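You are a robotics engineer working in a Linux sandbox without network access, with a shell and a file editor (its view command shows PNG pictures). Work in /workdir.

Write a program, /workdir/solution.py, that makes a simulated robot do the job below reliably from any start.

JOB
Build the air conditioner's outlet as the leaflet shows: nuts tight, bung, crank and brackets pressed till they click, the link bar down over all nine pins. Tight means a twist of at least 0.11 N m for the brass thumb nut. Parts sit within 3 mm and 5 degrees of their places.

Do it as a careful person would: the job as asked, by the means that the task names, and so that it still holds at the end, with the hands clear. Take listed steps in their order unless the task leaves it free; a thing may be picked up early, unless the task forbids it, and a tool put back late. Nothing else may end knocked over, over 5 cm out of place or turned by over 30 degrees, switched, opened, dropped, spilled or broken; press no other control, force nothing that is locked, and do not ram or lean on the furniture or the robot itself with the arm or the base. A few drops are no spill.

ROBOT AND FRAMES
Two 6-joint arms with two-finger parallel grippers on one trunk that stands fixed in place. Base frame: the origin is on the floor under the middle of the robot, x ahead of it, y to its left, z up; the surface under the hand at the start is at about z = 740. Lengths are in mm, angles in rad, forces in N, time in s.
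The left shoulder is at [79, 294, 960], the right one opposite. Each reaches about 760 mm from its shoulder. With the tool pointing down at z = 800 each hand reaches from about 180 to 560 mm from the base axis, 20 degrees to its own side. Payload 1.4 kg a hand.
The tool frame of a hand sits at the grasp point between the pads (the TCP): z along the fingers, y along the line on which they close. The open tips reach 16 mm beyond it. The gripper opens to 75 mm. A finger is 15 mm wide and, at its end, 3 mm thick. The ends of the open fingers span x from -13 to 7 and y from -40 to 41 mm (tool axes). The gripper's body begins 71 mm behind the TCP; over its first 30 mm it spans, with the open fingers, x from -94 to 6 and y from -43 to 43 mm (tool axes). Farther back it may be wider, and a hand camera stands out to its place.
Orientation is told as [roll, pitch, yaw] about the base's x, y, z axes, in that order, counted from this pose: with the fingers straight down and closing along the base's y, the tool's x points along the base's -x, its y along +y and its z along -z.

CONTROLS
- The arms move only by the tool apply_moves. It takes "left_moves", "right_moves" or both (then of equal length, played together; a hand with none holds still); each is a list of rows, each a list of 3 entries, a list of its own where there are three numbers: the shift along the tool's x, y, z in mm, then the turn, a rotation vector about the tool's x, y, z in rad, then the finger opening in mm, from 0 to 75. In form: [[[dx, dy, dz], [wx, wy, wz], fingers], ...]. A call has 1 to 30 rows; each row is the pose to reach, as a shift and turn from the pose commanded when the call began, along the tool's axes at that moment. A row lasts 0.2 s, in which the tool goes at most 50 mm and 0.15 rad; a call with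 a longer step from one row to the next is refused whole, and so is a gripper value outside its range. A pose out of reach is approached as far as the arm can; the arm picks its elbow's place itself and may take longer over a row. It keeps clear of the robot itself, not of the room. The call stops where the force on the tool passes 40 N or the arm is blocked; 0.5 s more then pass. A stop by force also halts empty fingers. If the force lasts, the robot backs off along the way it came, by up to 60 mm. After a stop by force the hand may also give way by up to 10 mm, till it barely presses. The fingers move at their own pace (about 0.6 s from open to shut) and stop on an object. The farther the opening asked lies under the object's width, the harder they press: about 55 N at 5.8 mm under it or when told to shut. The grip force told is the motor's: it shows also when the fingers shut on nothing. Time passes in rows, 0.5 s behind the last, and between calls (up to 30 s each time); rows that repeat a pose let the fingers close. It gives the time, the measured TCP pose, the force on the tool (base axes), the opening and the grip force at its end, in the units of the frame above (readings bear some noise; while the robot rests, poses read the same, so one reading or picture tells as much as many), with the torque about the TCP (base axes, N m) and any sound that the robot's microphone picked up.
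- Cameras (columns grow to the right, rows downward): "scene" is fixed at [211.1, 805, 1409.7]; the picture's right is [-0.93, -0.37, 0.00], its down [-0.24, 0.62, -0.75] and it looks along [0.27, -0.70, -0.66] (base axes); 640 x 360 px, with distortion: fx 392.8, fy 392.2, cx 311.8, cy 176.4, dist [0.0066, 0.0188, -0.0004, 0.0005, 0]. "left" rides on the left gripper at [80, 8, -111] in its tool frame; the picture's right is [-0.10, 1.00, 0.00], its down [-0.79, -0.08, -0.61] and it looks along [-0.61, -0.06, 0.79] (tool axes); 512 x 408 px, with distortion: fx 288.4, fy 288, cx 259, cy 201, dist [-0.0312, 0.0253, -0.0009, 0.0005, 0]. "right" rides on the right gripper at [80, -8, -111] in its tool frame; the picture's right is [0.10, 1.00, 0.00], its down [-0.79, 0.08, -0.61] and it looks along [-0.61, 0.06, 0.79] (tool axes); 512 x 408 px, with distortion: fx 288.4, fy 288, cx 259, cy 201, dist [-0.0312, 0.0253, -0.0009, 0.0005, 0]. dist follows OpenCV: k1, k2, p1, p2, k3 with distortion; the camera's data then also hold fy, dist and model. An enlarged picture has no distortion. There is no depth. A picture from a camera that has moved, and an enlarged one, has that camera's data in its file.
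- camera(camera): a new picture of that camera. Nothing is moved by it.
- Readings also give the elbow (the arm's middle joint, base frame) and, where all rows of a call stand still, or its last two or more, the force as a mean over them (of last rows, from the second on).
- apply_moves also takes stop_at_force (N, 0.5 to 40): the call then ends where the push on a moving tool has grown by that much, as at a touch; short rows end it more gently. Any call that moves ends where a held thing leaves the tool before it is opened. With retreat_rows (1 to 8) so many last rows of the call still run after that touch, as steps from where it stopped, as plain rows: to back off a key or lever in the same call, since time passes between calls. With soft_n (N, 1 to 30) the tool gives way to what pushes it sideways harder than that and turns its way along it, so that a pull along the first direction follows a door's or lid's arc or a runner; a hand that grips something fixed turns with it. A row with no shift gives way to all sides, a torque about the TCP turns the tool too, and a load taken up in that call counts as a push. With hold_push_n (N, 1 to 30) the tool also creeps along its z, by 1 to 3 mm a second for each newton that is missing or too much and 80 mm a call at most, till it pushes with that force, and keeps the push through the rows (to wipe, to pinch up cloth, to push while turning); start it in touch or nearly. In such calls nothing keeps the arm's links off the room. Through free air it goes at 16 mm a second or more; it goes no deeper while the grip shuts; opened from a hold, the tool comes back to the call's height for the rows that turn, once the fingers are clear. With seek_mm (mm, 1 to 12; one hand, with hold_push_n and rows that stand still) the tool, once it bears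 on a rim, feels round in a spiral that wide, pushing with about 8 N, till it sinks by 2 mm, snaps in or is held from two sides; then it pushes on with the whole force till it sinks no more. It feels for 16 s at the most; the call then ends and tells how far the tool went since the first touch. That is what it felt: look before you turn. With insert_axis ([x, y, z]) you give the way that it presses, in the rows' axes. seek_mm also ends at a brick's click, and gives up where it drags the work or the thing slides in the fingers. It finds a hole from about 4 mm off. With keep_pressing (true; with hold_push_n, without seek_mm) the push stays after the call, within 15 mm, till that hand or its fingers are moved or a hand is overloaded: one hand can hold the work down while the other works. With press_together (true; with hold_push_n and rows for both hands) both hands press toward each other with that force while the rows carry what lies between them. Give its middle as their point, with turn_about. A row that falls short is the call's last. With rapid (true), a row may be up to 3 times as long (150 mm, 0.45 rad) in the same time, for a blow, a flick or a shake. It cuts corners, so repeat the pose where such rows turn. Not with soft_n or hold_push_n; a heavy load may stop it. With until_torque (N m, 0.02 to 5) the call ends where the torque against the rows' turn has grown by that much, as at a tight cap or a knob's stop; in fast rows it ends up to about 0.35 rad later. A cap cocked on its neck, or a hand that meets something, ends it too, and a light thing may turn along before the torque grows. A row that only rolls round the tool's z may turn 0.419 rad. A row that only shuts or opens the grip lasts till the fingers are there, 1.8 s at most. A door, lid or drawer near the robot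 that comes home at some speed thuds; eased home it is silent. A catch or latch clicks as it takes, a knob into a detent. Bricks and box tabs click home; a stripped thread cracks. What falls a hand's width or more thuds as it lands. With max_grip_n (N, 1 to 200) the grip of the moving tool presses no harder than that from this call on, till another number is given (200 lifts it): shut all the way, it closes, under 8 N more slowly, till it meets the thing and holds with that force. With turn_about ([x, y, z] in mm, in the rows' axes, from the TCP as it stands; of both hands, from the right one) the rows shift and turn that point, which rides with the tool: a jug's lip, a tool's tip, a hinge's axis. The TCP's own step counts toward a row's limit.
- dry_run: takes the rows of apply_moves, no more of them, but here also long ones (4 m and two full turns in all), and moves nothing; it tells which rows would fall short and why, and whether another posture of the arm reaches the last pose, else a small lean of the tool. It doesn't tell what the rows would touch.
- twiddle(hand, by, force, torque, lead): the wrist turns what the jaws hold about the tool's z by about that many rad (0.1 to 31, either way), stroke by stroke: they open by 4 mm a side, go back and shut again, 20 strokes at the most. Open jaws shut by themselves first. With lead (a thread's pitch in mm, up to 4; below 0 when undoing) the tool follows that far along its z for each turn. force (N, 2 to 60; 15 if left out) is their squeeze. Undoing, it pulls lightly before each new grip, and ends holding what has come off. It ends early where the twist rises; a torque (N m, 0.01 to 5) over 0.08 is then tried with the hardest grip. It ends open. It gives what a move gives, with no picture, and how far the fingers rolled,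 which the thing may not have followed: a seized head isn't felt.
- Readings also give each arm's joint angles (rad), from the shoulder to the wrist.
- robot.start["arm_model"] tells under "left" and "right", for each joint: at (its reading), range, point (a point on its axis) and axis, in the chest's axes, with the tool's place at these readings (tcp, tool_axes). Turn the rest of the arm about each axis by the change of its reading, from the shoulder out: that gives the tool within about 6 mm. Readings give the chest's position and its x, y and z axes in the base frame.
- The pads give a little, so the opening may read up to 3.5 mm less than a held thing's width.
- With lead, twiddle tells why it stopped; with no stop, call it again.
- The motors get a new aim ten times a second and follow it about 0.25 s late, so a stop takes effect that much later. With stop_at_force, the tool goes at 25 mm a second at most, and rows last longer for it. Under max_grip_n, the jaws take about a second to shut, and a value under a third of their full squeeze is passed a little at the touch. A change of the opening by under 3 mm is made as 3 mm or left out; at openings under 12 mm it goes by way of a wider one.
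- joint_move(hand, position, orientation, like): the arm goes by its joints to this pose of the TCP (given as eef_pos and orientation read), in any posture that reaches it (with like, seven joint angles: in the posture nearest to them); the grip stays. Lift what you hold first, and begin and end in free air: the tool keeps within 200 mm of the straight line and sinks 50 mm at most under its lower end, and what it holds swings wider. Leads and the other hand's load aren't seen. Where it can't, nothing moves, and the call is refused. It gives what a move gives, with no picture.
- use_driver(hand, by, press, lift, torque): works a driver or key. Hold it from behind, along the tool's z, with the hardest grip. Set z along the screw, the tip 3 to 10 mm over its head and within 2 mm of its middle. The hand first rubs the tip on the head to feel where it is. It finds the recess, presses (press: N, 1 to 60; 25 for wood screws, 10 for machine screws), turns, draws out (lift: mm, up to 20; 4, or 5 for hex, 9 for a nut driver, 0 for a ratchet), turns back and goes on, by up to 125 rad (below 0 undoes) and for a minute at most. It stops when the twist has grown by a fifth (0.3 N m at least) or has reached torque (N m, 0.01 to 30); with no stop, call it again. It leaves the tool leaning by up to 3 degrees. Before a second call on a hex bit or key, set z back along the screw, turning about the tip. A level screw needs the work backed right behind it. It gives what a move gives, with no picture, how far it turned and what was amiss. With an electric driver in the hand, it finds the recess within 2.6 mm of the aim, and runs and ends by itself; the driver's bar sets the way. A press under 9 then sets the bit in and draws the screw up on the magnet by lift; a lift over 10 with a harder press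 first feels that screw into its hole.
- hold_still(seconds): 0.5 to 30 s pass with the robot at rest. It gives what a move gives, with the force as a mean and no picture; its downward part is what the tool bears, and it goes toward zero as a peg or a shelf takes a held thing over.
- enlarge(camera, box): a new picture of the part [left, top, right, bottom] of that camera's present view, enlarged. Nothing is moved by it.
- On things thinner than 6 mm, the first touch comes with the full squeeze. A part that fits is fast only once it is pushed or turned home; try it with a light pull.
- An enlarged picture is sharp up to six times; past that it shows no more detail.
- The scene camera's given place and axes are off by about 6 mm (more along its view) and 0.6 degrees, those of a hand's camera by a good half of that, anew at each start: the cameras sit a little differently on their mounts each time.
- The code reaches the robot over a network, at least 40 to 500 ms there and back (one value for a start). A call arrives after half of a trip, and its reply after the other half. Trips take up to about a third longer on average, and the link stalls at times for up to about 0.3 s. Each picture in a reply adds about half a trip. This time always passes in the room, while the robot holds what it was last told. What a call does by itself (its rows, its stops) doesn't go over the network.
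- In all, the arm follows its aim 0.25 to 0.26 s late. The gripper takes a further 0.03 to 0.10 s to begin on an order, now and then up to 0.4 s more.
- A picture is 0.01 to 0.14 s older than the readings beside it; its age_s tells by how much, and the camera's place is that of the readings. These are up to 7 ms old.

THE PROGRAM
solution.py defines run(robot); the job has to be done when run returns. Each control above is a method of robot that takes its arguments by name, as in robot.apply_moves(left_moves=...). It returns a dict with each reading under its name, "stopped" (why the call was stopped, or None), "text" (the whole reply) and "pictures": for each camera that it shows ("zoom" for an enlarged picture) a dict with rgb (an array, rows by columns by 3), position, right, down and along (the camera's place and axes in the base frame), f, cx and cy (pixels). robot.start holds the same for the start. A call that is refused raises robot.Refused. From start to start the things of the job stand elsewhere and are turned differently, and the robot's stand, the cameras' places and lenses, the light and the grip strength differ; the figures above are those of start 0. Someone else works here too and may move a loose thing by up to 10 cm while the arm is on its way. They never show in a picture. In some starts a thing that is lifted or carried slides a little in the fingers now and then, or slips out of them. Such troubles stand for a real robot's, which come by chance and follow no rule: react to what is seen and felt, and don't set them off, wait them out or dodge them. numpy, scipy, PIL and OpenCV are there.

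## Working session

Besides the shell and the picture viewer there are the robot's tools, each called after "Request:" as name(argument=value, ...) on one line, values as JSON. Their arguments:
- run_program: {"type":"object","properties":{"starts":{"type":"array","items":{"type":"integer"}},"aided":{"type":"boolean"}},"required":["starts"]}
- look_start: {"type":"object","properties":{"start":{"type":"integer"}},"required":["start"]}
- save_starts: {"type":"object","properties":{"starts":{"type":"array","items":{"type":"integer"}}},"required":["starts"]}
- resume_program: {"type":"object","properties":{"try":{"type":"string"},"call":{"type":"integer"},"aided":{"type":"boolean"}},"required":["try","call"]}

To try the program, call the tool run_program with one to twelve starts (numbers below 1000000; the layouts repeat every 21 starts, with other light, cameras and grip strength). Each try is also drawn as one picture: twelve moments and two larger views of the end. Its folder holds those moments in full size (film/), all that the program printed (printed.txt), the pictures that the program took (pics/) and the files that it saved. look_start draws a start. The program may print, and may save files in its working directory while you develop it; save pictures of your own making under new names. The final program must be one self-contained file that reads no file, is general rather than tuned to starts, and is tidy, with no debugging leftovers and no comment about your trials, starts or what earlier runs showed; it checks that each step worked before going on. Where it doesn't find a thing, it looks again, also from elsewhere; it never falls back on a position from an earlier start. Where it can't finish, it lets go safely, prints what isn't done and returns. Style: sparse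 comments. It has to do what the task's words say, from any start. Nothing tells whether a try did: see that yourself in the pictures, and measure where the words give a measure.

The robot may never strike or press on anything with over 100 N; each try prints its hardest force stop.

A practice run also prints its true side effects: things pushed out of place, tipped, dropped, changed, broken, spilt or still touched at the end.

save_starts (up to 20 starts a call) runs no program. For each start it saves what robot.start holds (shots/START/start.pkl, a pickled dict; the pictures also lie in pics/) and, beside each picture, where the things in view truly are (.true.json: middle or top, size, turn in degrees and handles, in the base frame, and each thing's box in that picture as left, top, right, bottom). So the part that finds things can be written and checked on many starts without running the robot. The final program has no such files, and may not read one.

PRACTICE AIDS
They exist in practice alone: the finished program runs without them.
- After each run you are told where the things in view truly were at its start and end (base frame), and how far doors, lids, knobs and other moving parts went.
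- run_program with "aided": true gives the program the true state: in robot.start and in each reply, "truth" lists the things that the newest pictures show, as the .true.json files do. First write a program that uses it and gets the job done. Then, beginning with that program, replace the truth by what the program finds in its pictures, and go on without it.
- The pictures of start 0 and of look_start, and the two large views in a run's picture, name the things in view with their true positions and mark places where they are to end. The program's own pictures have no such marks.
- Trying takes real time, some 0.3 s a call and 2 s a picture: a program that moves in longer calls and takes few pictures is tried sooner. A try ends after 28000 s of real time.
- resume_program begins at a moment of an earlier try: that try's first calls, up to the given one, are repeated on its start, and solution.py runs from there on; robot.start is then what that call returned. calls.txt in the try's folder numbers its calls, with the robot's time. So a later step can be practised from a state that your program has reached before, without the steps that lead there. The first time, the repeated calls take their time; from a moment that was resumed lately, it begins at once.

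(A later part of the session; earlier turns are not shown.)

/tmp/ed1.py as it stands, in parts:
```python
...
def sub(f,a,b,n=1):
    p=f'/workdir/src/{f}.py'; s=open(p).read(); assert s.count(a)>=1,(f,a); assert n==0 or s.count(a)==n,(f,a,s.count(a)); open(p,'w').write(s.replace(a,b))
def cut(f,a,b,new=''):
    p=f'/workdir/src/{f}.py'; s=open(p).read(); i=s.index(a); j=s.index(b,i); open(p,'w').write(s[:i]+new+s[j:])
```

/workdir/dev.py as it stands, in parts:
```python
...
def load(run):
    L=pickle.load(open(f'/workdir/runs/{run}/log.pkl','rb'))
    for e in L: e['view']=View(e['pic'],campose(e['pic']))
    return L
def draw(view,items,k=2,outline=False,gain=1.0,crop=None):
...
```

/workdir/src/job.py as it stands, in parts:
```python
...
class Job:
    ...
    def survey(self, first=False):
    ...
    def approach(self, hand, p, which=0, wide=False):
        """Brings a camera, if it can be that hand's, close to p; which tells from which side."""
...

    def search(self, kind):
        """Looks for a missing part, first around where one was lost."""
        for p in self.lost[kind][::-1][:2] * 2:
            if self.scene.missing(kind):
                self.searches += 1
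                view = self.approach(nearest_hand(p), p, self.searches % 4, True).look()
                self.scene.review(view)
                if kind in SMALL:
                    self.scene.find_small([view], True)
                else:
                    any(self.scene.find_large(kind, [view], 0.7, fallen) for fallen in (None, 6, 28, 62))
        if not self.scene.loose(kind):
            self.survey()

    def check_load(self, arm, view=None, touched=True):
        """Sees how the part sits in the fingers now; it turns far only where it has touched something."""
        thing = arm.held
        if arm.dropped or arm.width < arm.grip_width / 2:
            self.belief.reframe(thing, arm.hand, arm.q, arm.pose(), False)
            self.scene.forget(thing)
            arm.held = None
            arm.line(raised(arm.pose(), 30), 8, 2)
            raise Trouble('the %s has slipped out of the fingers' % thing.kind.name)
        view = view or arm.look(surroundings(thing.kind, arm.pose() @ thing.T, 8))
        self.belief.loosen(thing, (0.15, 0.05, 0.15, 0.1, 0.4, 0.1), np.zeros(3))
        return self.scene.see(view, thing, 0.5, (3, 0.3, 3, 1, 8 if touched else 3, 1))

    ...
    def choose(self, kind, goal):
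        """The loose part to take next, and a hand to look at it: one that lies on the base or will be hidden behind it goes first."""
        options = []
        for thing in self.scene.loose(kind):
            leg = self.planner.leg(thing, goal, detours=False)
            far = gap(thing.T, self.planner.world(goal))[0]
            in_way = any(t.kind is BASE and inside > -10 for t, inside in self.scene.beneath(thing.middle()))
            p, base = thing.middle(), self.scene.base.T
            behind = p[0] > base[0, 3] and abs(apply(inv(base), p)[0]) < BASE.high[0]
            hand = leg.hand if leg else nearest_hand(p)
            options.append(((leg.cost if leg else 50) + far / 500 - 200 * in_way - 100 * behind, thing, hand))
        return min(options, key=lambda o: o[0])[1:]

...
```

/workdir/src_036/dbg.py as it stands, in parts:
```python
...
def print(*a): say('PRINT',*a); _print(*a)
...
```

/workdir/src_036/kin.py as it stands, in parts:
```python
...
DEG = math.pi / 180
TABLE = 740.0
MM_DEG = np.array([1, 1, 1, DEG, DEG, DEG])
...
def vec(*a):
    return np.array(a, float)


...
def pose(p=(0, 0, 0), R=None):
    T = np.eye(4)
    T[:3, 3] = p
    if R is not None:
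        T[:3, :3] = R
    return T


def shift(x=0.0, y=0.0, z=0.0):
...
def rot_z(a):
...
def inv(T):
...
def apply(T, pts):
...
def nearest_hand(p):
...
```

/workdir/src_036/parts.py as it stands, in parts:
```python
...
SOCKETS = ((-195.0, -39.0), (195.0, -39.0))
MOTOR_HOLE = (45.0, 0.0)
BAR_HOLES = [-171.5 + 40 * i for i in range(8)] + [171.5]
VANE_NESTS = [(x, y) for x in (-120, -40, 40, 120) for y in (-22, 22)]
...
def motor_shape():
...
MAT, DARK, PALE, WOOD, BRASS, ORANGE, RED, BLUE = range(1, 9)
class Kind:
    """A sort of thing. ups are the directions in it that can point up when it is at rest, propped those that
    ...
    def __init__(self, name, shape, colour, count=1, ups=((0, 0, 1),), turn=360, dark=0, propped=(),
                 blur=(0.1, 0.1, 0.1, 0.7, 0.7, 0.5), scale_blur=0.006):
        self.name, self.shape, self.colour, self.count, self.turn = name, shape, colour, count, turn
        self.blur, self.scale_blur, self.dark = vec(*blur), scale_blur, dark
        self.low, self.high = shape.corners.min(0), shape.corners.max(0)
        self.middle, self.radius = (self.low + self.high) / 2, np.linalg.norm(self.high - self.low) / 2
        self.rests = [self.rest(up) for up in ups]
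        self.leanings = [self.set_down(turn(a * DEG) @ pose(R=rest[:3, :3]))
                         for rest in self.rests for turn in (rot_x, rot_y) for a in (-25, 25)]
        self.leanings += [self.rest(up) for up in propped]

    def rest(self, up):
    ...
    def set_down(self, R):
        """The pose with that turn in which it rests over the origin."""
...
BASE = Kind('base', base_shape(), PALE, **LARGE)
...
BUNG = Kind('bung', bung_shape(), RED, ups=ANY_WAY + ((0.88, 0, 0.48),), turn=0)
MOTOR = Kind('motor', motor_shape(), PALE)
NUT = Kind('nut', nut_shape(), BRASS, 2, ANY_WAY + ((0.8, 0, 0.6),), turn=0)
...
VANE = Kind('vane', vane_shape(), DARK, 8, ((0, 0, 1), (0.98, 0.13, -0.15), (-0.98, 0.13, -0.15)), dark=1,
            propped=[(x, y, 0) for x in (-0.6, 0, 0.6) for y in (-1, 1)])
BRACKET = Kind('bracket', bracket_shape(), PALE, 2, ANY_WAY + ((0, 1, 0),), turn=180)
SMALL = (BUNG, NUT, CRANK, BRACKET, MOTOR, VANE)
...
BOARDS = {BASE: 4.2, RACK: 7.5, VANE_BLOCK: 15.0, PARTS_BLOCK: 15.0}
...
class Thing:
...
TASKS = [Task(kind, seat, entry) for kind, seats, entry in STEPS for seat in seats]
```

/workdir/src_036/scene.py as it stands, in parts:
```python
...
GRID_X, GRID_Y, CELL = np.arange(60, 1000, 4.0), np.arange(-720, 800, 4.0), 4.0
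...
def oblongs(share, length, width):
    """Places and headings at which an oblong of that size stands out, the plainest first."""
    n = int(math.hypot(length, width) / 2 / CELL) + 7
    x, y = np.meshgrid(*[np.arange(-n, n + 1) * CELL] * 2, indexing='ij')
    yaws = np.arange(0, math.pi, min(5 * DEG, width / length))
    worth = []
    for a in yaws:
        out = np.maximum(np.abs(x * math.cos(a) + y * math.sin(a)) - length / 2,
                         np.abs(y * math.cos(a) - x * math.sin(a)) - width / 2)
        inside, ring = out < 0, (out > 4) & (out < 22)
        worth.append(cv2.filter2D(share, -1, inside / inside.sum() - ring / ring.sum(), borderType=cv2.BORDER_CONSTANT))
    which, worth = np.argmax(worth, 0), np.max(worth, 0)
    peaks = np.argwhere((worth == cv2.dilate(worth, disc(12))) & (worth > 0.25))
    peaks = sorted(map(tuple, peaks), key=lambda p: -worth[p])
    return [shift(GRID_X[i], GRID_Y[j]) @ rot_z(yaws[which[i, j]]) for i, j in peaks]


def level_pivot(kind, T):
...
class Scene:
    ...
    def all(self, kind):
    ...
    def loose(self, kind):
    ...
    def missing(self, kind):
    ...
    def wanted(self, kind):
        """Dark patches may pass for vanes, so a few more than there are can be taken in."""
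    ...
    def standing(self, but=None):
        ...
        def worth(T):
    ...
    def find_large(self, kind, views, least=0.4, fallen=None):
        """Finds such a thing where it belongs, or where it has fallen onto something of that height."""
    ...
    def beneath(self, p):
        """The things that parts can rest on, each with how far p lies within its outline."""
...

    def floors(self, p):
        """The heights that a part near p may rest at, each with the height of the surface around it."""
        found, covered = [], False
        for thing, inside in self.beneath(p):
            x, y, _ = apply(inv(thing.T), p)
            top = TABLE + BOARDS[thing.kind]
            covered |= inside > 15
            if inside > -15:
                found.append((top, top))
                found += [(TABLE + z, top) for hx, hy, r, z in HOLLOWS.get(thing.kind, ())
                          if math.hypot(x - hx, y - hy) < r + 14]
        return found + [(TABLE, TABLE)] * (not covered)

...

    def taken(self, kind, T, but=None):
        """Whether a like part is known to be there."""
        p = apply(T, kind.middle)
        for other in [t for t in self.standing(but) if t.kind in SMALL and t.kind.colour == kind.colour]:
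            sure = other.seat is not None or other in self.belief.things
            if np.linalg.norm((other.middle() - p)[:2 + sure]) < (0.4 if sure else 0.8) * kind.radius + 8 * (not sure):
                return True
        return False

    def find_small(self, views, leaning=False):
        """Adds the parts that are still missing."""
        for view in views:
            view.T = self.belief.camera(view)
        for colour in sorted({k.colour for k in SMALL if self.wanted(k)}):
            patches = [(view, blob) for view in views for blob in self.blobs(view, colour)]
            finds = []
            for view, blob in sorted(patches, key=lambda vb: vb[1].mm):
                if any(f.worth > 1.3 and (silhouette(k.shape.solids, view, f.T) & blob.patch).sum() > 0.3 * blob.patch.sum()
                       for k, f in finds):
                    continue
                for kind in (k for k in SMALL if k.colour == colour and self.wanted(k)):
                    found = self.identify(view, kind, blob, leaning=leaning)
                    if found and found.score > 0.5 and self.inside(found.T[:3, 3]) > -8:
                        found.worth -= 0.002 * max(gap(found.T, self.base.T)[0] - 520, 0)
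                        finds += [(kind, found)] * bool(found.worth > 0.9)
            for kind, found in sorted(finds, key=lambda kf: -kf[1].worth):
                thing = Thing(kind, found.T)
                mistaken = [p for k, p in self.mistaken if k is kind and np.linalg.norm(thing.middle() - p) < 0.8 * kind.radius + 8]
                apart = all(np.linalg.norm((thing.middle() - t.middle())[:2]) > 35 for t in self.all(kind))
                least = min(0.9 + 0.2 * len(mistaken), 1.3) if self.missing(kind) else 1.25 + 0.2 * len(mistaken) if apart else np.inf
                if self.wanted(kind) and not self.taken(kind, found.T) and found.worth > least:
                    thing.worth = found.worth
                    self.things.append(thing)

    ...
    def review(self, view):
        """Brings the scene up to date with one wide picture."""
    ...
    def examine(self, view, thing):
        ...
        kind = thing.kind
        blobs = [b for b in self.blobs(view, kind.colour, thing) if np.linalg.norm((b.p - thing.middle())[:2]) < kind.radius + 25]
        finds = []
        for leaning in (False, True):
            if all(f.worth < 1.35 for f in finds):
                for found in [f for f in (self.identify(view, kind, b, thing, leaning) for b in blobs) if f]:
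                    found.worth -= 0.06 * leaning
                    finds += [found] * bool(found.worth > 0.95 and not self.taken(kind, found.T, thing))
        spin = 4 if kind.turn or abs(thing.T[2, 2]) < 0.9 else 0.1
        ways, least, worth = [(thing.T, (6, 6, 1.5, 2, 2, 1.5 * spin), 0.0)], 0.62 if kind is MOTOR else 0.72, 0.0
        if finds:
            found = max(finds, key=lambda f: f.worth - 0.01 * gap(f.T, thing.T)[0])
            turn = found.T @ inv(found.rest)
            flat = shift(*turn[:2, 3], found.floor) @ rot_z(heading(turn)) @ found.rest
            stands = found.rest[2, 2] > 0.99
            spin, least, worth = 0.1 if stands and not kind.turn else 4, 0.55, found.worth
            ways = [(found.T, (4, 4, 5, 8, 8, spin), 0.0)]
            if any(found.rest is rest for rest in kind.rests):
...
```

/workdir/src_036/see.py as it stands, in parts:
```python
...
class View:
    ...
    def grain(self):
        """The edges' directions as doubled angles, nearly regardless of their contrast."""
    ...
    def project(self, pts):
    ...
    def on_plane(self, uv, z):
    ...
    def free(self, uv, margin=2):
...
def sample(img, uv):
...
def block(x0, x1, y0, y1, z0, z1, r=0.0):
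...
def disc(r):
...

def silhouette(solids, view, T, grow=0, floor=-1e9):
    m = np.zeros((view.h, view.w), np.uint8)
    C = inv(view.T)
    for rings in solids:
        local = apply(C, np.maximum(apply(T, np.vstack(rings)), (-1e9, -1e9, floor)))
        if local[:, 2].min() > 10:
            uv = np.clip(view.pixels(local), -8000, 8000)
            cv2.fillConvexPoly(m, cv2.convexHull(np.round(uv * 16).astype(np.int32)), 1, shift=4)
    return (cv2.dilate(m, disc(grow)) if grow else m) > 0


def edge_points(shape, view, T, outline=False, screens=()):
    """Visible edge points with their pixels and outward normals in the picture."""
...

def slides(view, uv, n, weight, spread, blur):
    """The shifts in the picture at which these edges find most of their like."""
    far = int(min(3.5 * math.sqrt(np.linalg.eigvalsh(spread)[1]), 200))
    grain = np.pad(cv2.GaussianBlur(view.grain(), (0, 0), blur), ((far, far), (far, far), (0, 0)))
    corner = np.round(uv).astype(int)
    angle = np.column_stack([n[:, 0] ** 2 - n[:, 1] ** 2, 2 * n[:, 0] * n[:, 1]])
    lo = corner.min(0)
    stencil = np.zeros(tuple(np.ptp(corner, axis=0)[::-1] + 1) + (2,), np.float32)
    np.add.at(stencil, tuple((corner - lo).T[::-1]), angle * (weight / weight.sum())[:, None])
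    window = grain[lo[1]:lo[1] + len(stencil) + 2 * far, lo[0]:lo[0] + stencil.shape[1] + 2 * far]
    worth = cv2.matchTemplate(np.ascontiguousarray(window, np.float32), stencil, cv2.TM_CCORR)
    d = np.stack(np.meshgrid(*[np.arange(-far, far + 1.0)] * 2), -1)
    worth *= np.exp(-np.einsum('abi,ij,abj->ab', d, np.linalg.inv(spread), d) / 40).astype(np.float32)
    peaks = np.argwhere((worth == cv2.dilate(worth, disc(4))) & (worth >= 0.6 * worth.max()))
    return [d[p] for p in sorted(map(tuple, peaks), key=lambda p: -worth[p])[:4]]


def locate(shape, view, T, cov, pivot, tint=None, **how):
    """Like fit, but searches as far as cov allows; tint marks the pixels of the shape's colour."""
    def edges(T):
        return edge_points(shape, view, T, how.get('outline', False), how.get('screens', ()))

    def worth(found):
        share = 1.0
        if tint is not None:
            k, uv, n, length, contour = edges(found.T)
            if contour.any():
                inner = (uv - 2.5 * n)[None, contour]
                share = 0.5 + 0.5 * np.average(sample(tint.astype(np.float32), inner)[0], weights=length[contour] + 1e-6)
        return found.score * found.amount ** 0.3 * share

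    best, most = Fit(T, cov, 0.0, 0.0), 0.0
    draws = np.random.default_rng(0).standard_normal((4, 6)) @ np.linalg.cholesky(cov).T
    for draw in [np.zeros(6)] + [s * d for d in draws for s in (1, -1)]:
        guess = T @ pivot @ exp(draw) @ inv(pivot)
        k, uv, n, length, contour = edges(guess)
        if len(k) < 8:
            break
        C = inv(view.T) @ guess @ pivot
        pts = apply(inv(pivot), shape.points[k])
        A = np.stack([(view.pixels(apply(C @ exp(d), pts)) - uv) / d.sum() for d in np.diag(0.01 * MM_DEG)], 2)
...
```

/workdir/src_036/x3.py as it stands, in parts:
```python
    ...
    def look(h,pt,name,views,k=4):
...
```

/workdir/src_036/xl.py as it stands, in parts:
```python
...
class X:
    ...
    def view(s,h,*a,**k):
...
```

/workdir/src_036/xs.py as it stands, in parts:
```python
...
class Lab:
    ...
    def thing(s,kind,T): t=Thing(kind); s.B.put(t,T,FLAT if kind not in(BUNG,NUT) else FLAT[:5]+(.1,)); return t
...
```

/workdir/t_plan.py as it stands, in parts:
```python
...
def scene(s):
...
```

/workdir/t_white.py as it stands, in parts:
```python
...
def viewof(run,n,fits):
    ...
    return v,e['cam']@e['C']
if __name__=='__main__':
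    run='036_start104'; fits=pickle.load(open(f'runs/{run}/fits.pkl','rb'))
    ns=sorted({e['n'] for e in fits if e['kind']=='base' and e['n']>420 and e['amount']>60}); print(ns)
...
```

View /workdir/v/a.jpg

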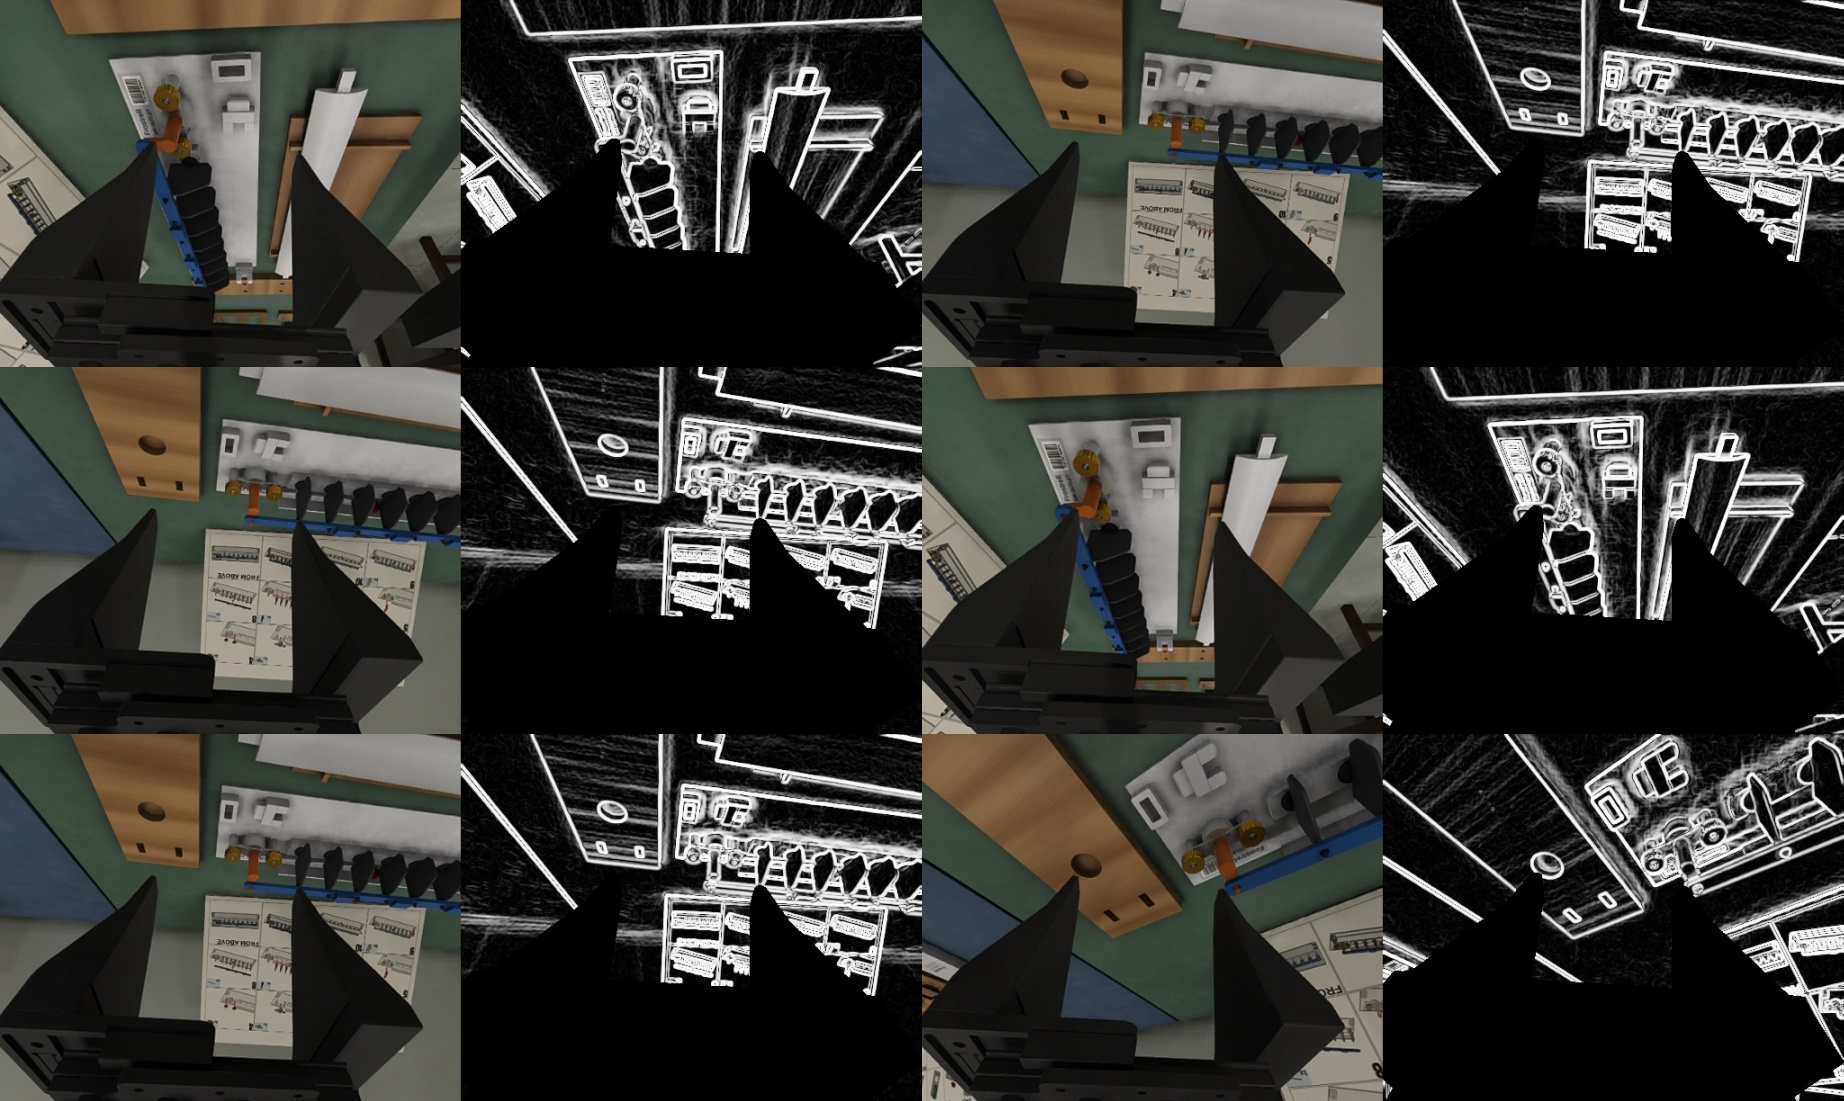

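```bash
cd /workdir && cat > t_white2.py <<'E'
from t_white import *
LABEL=block(118,203,28,60,4.2,4.3)
def marks(view,B,others):
    grow=view.f[0]/80
    bare=cv2.erode(silhouette(BASE.shape.solids[:1],view,B).astype(np.uint8),disc(grow))>0
    bare&=~silhouette(BASE.shape.solids[1:]+[LABEL],view,B,grow)
    for k,T in others: bare&=~silhouette(k.shape.solids,view,T,grow)
    if not bare.any(): return [],bare
    far=np.median(apply(inv(view.T),view.on_plane(np.argwhere(bare)[::20,::-1],TABLE))[:,2])
    r=view.f[0]/far
    busy=cv2.GaussianBlur(np.float32(bare&(np.linalg.norm(view.grain(),axis=2)>0.8)),(0,0),10*r)
    peaks=np.argwhere((busy==cv2.dilate(busy,disc(10*r)))&(busy>0.03))
    return [(p[::-1],busy[p]) for p in sorted(map(tuple,peaks),key=lambda p:-busy[p])],bare
def tracing(view,kind,T,screens):
    k,uv,n,length,contour=edge_points(kind.shape,view,T,screens=screens)
    if not len(k): return 0,0
    angle=np.column_stack([n[:,0]**2-n[:,1]**2,2*n[:,0]*n[:,1]])
    g=(sample(view.grain().astype(np.float32),uv[None])[0]*angle).sum(1)
    return g@length/length.sum(),length.sum()
def trace(view,kind,uv,screens):
    floor=TABLE+BOARDS[BASE]; out=[]
    for i,rest in enumerate(kind.rests):
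        for yaw in range(0,kind.turn if abs(rest[2,2])>.99 else 360,20):
            T=shift(*view.on_plane(uv,floor+apply(rest,kind.middle)[2])[:2],floor)@rot_z(yaw*DEG)@rest
            f=locate(kind.shape,view,T,np.diag((vec(6,6,1.5,1.5,1.5,7)*MM_DEG)**2),level_pivot(kind,T),screens=screens)
            f.tag=(i,yaw); f.g,f.len=tracing(view,kind,f.T,screens); out.append(f)
    return out
if __name__=='__main__':
    run='036_start104'; fits=pickle.load(open(f'runs/{run}/fits.pkl','rb')); ims=[]
    for n in (421,423,497):
        v,B=viewof(run,n,fits); others=[(t.kind,B@t.seat) for t in TASKS[:-2]]
        M,bare=marks(v,B,others); print(n,[(p,round(float(b),2)) for p,b in M])
        screens=[(BASE.shape,B)]+[(k.shape,T) for k,T in others if k is not VANE]
        items=[]
        for p,b in M[:2]:
            t0=time.process_time(); F=trace(v,BRACKET,np.array(p,float),screens); F.sort(key=lambda f:-f.g*f.len**.5); print(' t',time.process_time()-t0)
            for f in F[:8]: print('   ',f.tag,'sc%.2f am%.0f g%.2f len%.0f'%(f.score,f.amount,f.g,f.len),apply(f.T,BRACKET.middle),f.T[:3,2])
            items.append((BRACKET.shape,F[0].T))
        v.raw=np.where(bare[...,None],v.raw,v.raw//2)
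        ims.append(draw(v,items,2,crop=(100,0,400,200)))
    cv2.imwrite('v/a.jpg',np.hstack(ims))
E
python t_white2.py
```

```text
421 [((np.int64(267), np.int64(115)), 0.51), ((np.int64(195), np.int64(63)), 0.06), ((np.int64(231), np.int64(169)), 0.04)]
 t 5.431300664
    (1, 260) sc0.83 am30 g0.50 len321 [477.55 -55.69 750.28] [0.05 1.   0.  ]
    (1, 180) sc0.71 am36 g0.37 len336 [475.   -58.17 750.32] [ 1.   -0.06 -0.  ]
    (3, 80) sc0.61 am32 g0.36 len317 [474.79 -67.11 759.34] [ 1.   -0.09  0.  ]
    (2, 80) sc0.65 am25 g0.34 len299 [473.11 -89.7  761.34] [-0.  0. -1.]
    (3, 100) sc0.59 am29 g0.32 len326 [474.09 -68.92 759.35] [1.   0.07 0.  ]
    (3, 280) sc0.58 am32 g0.31 len347 [482.21 -78.46 758.99] [-1.   -0.03  0.01]
    (3, 260) sc0.62 am31 g0.27 len312 [481.11 -79.42 759.07] [-0.99  0.12 -0.  ]
    (1, 0) sc0.72 am34 g0.25 len337 [484.77 -58.78 750.22] [-1.    0.05  0.  ]
 t 11.069057707999999
    (0, 80) sc0.55 am36 g0.22 len434 [ 519.88 -107.81  761.92] [ 0.   -0.01  1.  ]
    (1, 280) sc0.56 am25 g0.25 len318 [537.73 -97.34 750.78] [-0.03  1.   -0.  ]
    (3, 260) sc0.38 am36 g0.21 len385 [ 521.59 -106.58  759.46] [-0.98  0.18 -0.  ]
    (0, 100) sc0.56 am36 g0.20 len435 [ 520.02 -108.55  761.83] [-0.  0.  1.]
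    (1, 180) sc0.49 am29 g0.20 len360 [ 523.02 -100.24  750.36] [1.   0.04 0.  ]
    (3, 80) sc0.49 am32 g0.19 len382 [ 521.92 -105.69  759.4 ] [ 0.97 -0.26  0.  ]
    (1, 260) sc0.57 am29 g0.19 len349 [518.95 -96.07 750.45] [ 0.22  0.97 -0.  ]
    (3, 340) sc0.38 am32 g0.16 len370 [514.64 -99.48 759.46] [-0.29 -0.96  0.  ]
423 [((np.int64(295), np.int64(80)), 0.45), ((np.int64(481), np.int64(127)), 0.16), ((np.int64(358), np.int64(113)), 0.15), ((np.int64(419), np.int64(120)), 0.15), ((np.int64(391), np.int64(117)), 0.14), ((np.int64(321), np.int64(137)), 0.05)]
 t 5.848517651000002
    (1, 280) sc0.82 am25 g0.56 len306 [477.07 -54.21 750.46] [0.04 1.   0.01]
    (1, 260) sc0.80 am25 g0.56 len306 [477.1  -54.21 750.4 ] [ 0.07  1.   -0.  ]
    (3, 180) sc0.67 am26 g0.28 len319 [467.7  -55.72 759.79] [0.1  0.99 0.01]
    (3, 200) sc0.61 am29 g0.29 len291 [470.21 -54.48 759.95] [-0.26  0.97  0.01]
    (1, 180) sc0.75 am21 g0.24 len265 [470.81 -75.37 749.97] [ 1.   -0.02  0.  ]
    (1, 200) sc0.68 am26 g0.23 len267 [467.85 -48.67 750.29] [0.95 0.3  0.  ]
    (1, 240) sc0.61 am26 g0.20 len300 [471.03 -57.62 750.18] [ 0.52  0.85 -0.  ]
    (0, 0) sc0.63 am31 g0.19 len326 [459.01 -50.97 761.82] [-0.    0.01  1.  ]
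 t 5.554472193999999
    (0, 0) sc0.54 am26 g0.20 len282 [517.22 145.53 763.15] [-0.  0.  1.]
    (0, 40) sc0.45 am27 g0.17 len297 [518.56 147.6  763.62] [ 0.   -0.01  1.  ]
    (0, 20) sc0.37 am26 g0.17 len301 [517.85 146.38 763.31] [-0.01 -0.    1.  ]
    (1, 260) sc0.60 am17 g0.18 len240 [516.55 147.38 749.78] [ 0.11  0.99 -0.  ]
    (3, 40) sc0.49 am22 g0.18 len225 [495.12 164.78 760.28] [ 0.66 -0.75  0.  ]
    (1, 0) sc0.53 am16 g0.19 len191 [499.05 162.86 749.55] [-1. -0.  0.]
    (1, 220) sc0.49 am16 g0.17 len227 [527.11 156.48 751.24] [ 0.78  0.63 -0.  ]
    (2, 0) sc0.38 am19 g0.15 len259 [484.35 147.48 761.04] [ 0. -0. -1.]
497 [((np.int64(291), np.int64(39)), 0.23), ((np.int64(450), np.int64(88)), 0.08), ((np.int64(399), np.int64(110)), 0.06), ((np.int64(483), np.int64(0)), 0.05), ((np.int64(274), np.int64(123)), 0.03)]
 t 26.44364375
    (1, 260) sc0.88 am35 g0.69 len382 [477.68 -54.83 749.74] [ 0.06  1.   -0.  ]
    (1, 280) sc0.89 am35 g0.69 len383 [477.68 -54.81 749.76] [0.06 1.   0.  ]
    (0, 0) sc0.67 am39 g0.34 len451 [469.3  -53.96 761.45] [-0.01  0.    1.  ]
    (2, 80) sc0.81 am37 g0.30 len457 [471.59 -55.38 761.73] [-0. -0. -1.]
    (1, 80) sc0.66 am39 g0.29 len440 [472.49 -56.64 750.07] [-0.09 -1.   -0.01]
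    (3, 260) sc0.77 am37 g0.29 len420 [476.18 -56.09 759.68] [-0.99  0.13  0.01]
    (1, 100) sc0.59 am40 g0.27 len470 [471.83 -68.42 750.32] [-0.01 -1.   -0.  ]
    (0, 100) sc0.68 am29 g0.30 len360 [469.39 -43.66 762.06] [-0.  0.  1.]
 t 6.271663597
    (0, 120) sc0.48 am21 g0.34 len299 [559.2   32.15 762.24] [0. 0. 1.]
    (2, 0) sc0.61 am25 g0.25 len383 [550.42  22.52 761.67] [-0.01 -0.   -1.  ]
    (1, 180) sc0.66 am18 g0.31 len235 [557.3   22.88 749.85] [1.   0.01 0.  ]
    (1, 0) sc0.57 am25 g0.27 len290 [558.22  22.73 749.85] [-1.    0.02  0.  ]
    (0, 80) sc0.58 am23 g0.27 len280 [560.24  13.81 761.89] [0. 0. 1.]
    (0, 0) sc0.40 am25 g0.23 len382 [549.7   20.91 761.3 ] [ 0.01 -0.    1.  ]
    (3, 100) sc0.65 am16 g0.28 len238 [555.33   3.69 758.94] [0.98 0.22 0.  ]
    (3, 280) sc0.55 am23 g0.24 len260 [551.19  12.44 758.64] [-0.99 -0.14  0.  ]
```

View /workdir/v/a.jpg

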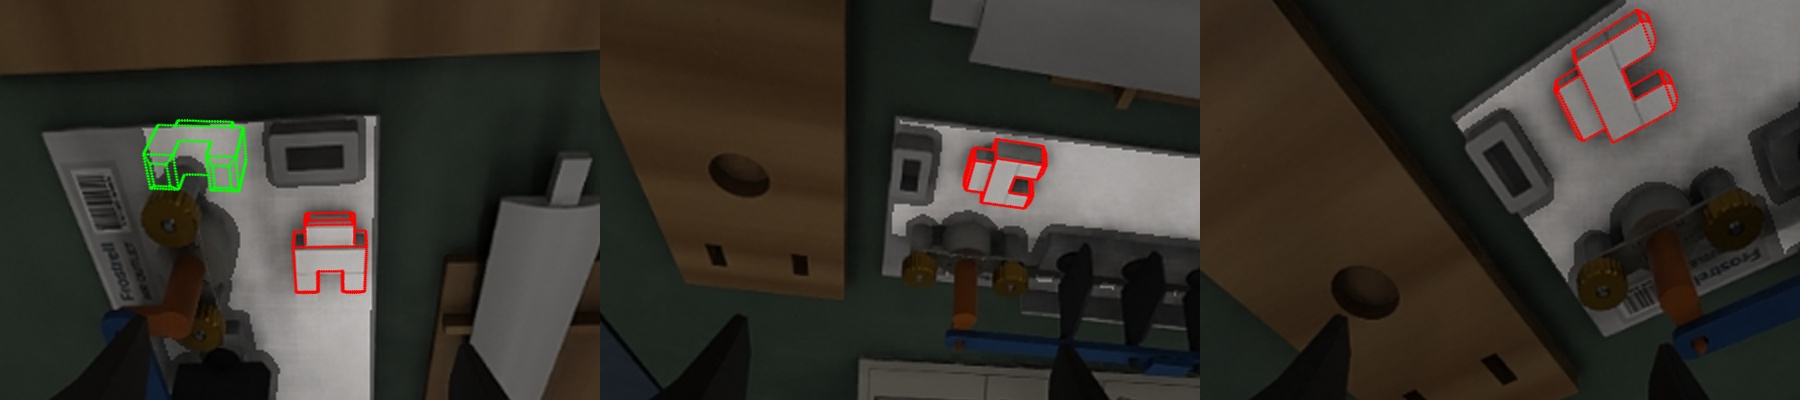

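```bash
cd /workdir && cat > /tmp/e37.py <<'E'
exec(open('/tmp/ed1.py').read())
sub('see','''def slides(view, uv, n, weight, spread, blur):''','''def doubled(n):
    return np.column_stack([n[:, 0] ** 2 - n[:, 1] ** 2, 2 * n[:, 0] * n[:, 1]])


def slides(view, uv, n, weight, spread, blur):''')
sub('see','''    angle = np.column_stack([n[:, 0] ** 2 - n[:, 1] ** 2, 2 * n[:, 0] * n[:, 1]])
''','')
sub('see','angle * (weight / weight.sum())[:, None])','doubled(n) * (weight / weight.sum())[:, None])')
sub('parts','''MOTOR_HOLE = (45.0, 0.0)
''','''LABEL = block(118, 203, 28, 60, 4.2, 4.3)
MOTOR_HOLE = (45.0, 0.0)
''')
sub('parts',"MOTOR = Kind('motor', motor_shape(), PALE)","MOTOR = Kind('motor', motor_shape(), PALE, propped=((0.2, 1, 0), (-0.2, 1, 0), (0.33, 0, -0.94)))")
sub('scene','''    def taken(self, kind, T, but=None):''','''    def marks(self, view):
        """The places on the base's plate with the most edges that no known thing accounts for."""
        base, grow = self.base.T, view.f[0] / 80
        bare = cv2.erode(silhouette(BASE.shape.solids[:1], view, base).astype(np.uint8), disc(grow)) > 0
        bare &= ~silhouette(BASE.shape.solids[1:] + [LABEL], view, base, grow)
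        for other in [t for t in self.standing() if t.kind not in BOARDS]:
            bare &= ~silhouette(other.kind.shape.solids, view, other.T, grow)
        pts = apply(base, np.stack(np.meshgrid(np.arange(-220, 221, 2), np.arange(-80, 81, 2), [14]), -1)[:, :, 0])
        edges, uv = np.float32(bare & (np.linalg.norm(view.grain(), axis=2) > 0.8)), view.project(pts)
        busy = cv2.GaussianBlur(sample(edges, uv) * view.free(uv), (0, 0), 5)
        return [pts[p] for p in peaks(busy, 8, 0.12)[:2]]

    def trace(self, view, kind, p, thing=None):
        """A pale part on the pale plate shows only by its edges: the pose near p that best explains them."""
        floor, finds = TABLE + BOARDS[BASE], []
        screens, cov = self.screens(view, thing or Thing(kind), pose(p)), np.diag((vec(6, 6, 2, 3, 3, 7) * MM_DEG) ** 2)
        for rest in kind.rests + kind.propped:
            middle = view.on_plane(view.project(p), floor + apply(rest, kind.middle)[2])
            for yaw in range(0, 180 if abs(rest[2, 2]) > 0.99 else 360, 20):
                T = shift(*middle[:2], floor) @ rot_z(yaw * DEG) @ rest
                found = locate(kind.shape, view, T, cov, level_pivot(kind, T), screens=screens, tries=0)
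                _, uv, n, length, _ = edge_points(kind.shape, view, found.T, screens=screens)
                if found.amount > 15 and len(uv):
                    alike = (sample(view.grain(), uv[None])[0] * doubled(n)).sum(1) @ length / length.sum()
                    found.worth, found.rest, found.floor = 0.2 + 0.6 * found.score + alike, rest, floor
                    finds.append(found)
        return sorted(finds, key=lambda f: -f.worth)[:1]

    def taken(self, kind, T, but=None):''')
sub('see','''def locate(shape, view, T, cov, pivot, tint=None, **how):''','''def locate(shape, view, T, cov, pivot, tint=None, tries=4, **how):''')
sub('see','standard_normal((4, 6))','standard_normal((tries, 6))')
sub('see','''def silhouette(solids''','''def peaks(worth, apart, least):
    """The cells at which worth is highest all around, the highest first."""
    cells = np.argwhere((worth == cv2.dilate(worth, disc(apart))) & (worth >= least))
    return sorted(map(tuple, cells), key=lambda cell: -worth[cell])


def silhouette(solids''')
sub('see','''    peaks = np.argwhere((worth == cv2.dilate(worth, disc(4))) & (worth >= 0.6 * worth.max()))
    return [d[p] for p in sorted(map(tuple, peaks), key=lambda p: -worth[p])[:4]]''','''    return [d[p] for p in peaks(worth, 4, 0.6 * worth.max())[:4]]''')
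sub('scene','''    peaks = np.argwhere((worth == cv2.dilate(worth, disc(12))) & (worth > 0.25))
    peaks = sorted(map(tuple, peaks), key=lambda p: -worth[p])
    return [shift(GRID_X[i], GRID_Y[j]) @ rot_z(yaws[which[i, j]]) for i, j in peaks]''','''    return [shift(GRID_X[i], GRID_Y[j]) @ rot_z(yaws[which[i, j]]) for i, j in peaks(worth, 12, 0.25)]''')
sub('parts','''        self.leanings = [self.set_down(turn(a * DEG) @ pose(R=rest[:3, :3]))
                         for rest in self.rests for turn in (rot_x, rot_y) for a in (-25, 25)]
        self.leanings += [self.rest(up) for up in propped]
''','''        self.propped = [self.rest(up) for up in propped]
        self.leanings = [self.set_down(turn(a * DEG) @ pose(R=rest[:3, :3]))
                         for rest in self.rests for turn in (rot_x, rot_y) for a in (-25, 25)] + self.propped
''')
sub('scene','''            for kind, found in sorted(finds, key=lambda kf: -kf[1].worth):''','''            if leaning and colour == PALE:
                finds += [(kind, found) for view in views for p in self.marks(view) for kind in (MOTOR, BRACKET)
                          if self.wanted(kind) for found in self.trace(view, kind, p)]
            for kind, found in sorted(finds, key=lambda kf: -kf[1].worth):''')
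sub('scene','''        spin = 4 if kind.turn or abs(thing.T[2, 2]) < 0.9 else 0.1
''','''        if kind.colour == PALE and all(f.worth < 1.2 for f in finds) and self.on_base(thing):
            finds += [f for f in self.trace(view, kind, thing.middle(), thing) if f.worth > 1.05 and not self.taken(kind, f.T, thing)]
        spin = 4 if kind.turn or abs(thing.T[2, 2]) < 0.9 else 0.1
''')
sub('scene','''    def floors(self, p):''','''    def on_base(self, thing):
        return any(t.kind is BASE and inside > -10 for t, inside in self.beneath(thing.middle()))

    def floors(self, p):''')
sub('job','''            in_way = any(t.kind is BASE and inside > -10 for t, inside in self.scene.beneath(thing.middle()))
''','')
sub('job','200 * in_way','200 * self.scene.on_base(thing)')
cut('job','    def search(self, kind):','    def check_load(','''    def seek(self, kind, p):
        self.searches += 1
        view = self.approach(nearest_hand(p), p, self.searches % 4, True).look()
        self.scene.review(view)
        if kind in SMALL:
            self.scene.find_small([view], True)
        else:
            any(self.scene.find_large(kind, [view], 0.7, fallen) for fallen in (None, 6, 28, 62))

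    def search(self, kind):
        """Looks for a missing part around where one was lost, then all over the table, then along the base."""
        for p in self.lost[kind][::-1][:2] * 2:
            if self.scene.missing(kind):
                self.seek(kind, p)
        if not self.scene.loose(kind):
            self.survey()
        for x in (-130, 0, 130):
            if not self.scene.loose(kind):
                self.seek(kind, apply(self.scene.base.T, (x, 0, 0)))

''')
E
cat /tmp/ed1.py; python /tmp/e37.py; grep -n "def search" -B12 -A18 src/job.py | head -50
```

```text
import re
def sub(f,a,b,n=1):
    p=f'/workdir/src/{f}.py'; s=open(p).read(); assert s.count(a)>=1,(f,a); assert n==0 or s.count(a)==n,(f,a,s.count(a)); open(p,'w').write(s.replace(a,b))
def cut(f,a,b,new=''):
    p=f'/workdir/src/{f}.py'; s=open(p).read(); i=s.index(a); j=s.index(b,i); open(p,'w').write(s[:i]+new+s[j:])
200-            if as_thought:
201-                return
202-
203-    def seek(self, kind, p):
204-        self.searches += 1
205-        view = self.approach(nearest_hand(p), p, self.searches % 4, True).look()
206-        self.scene.review(view)
207-        if kind in SMALL:
208-            self.scene.find_small([view], True)
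209-        else:
210-            any(self.scene.find_large(kind, [view], 0.7, fallen) for fallen in (None, 6, 28, 62))
211-
212:    def search(self, kind):
213-        """Looks for a missing part around where one was lost, then all over the table, then along the base."""
214-        for p in self.lost[kind][::-1][:2] * 2:
215-            if self.scene.missing(kind):
216-                self.seek(kind, p)
217-        if not self.scene.loose(kind):
218-            self.survey()
219-        for x in (-130, 0, 130):
220-            if not self.scene.loose(kind):
221-                self.seek(kind, apply(self.scene.base.T, (x, 0, 0)))
222-
223-    def check_load(self, arm, view=None, touched=True):
224-        """Sees how the part sits in the fingers now; it turns far only where it has touched something."""
225-        thing = arm.held
226-        if arm.dropped or arm.width < arm.grip_width / 2:
227-            self.belief.reframe(thing, arm.hand, arm.q, arm.pose(), False)
228-            self.scene.forget(thing)
229-            arm.held = None
230-            arm.line(raised(arm.pose(), 30), 8, 2)
```

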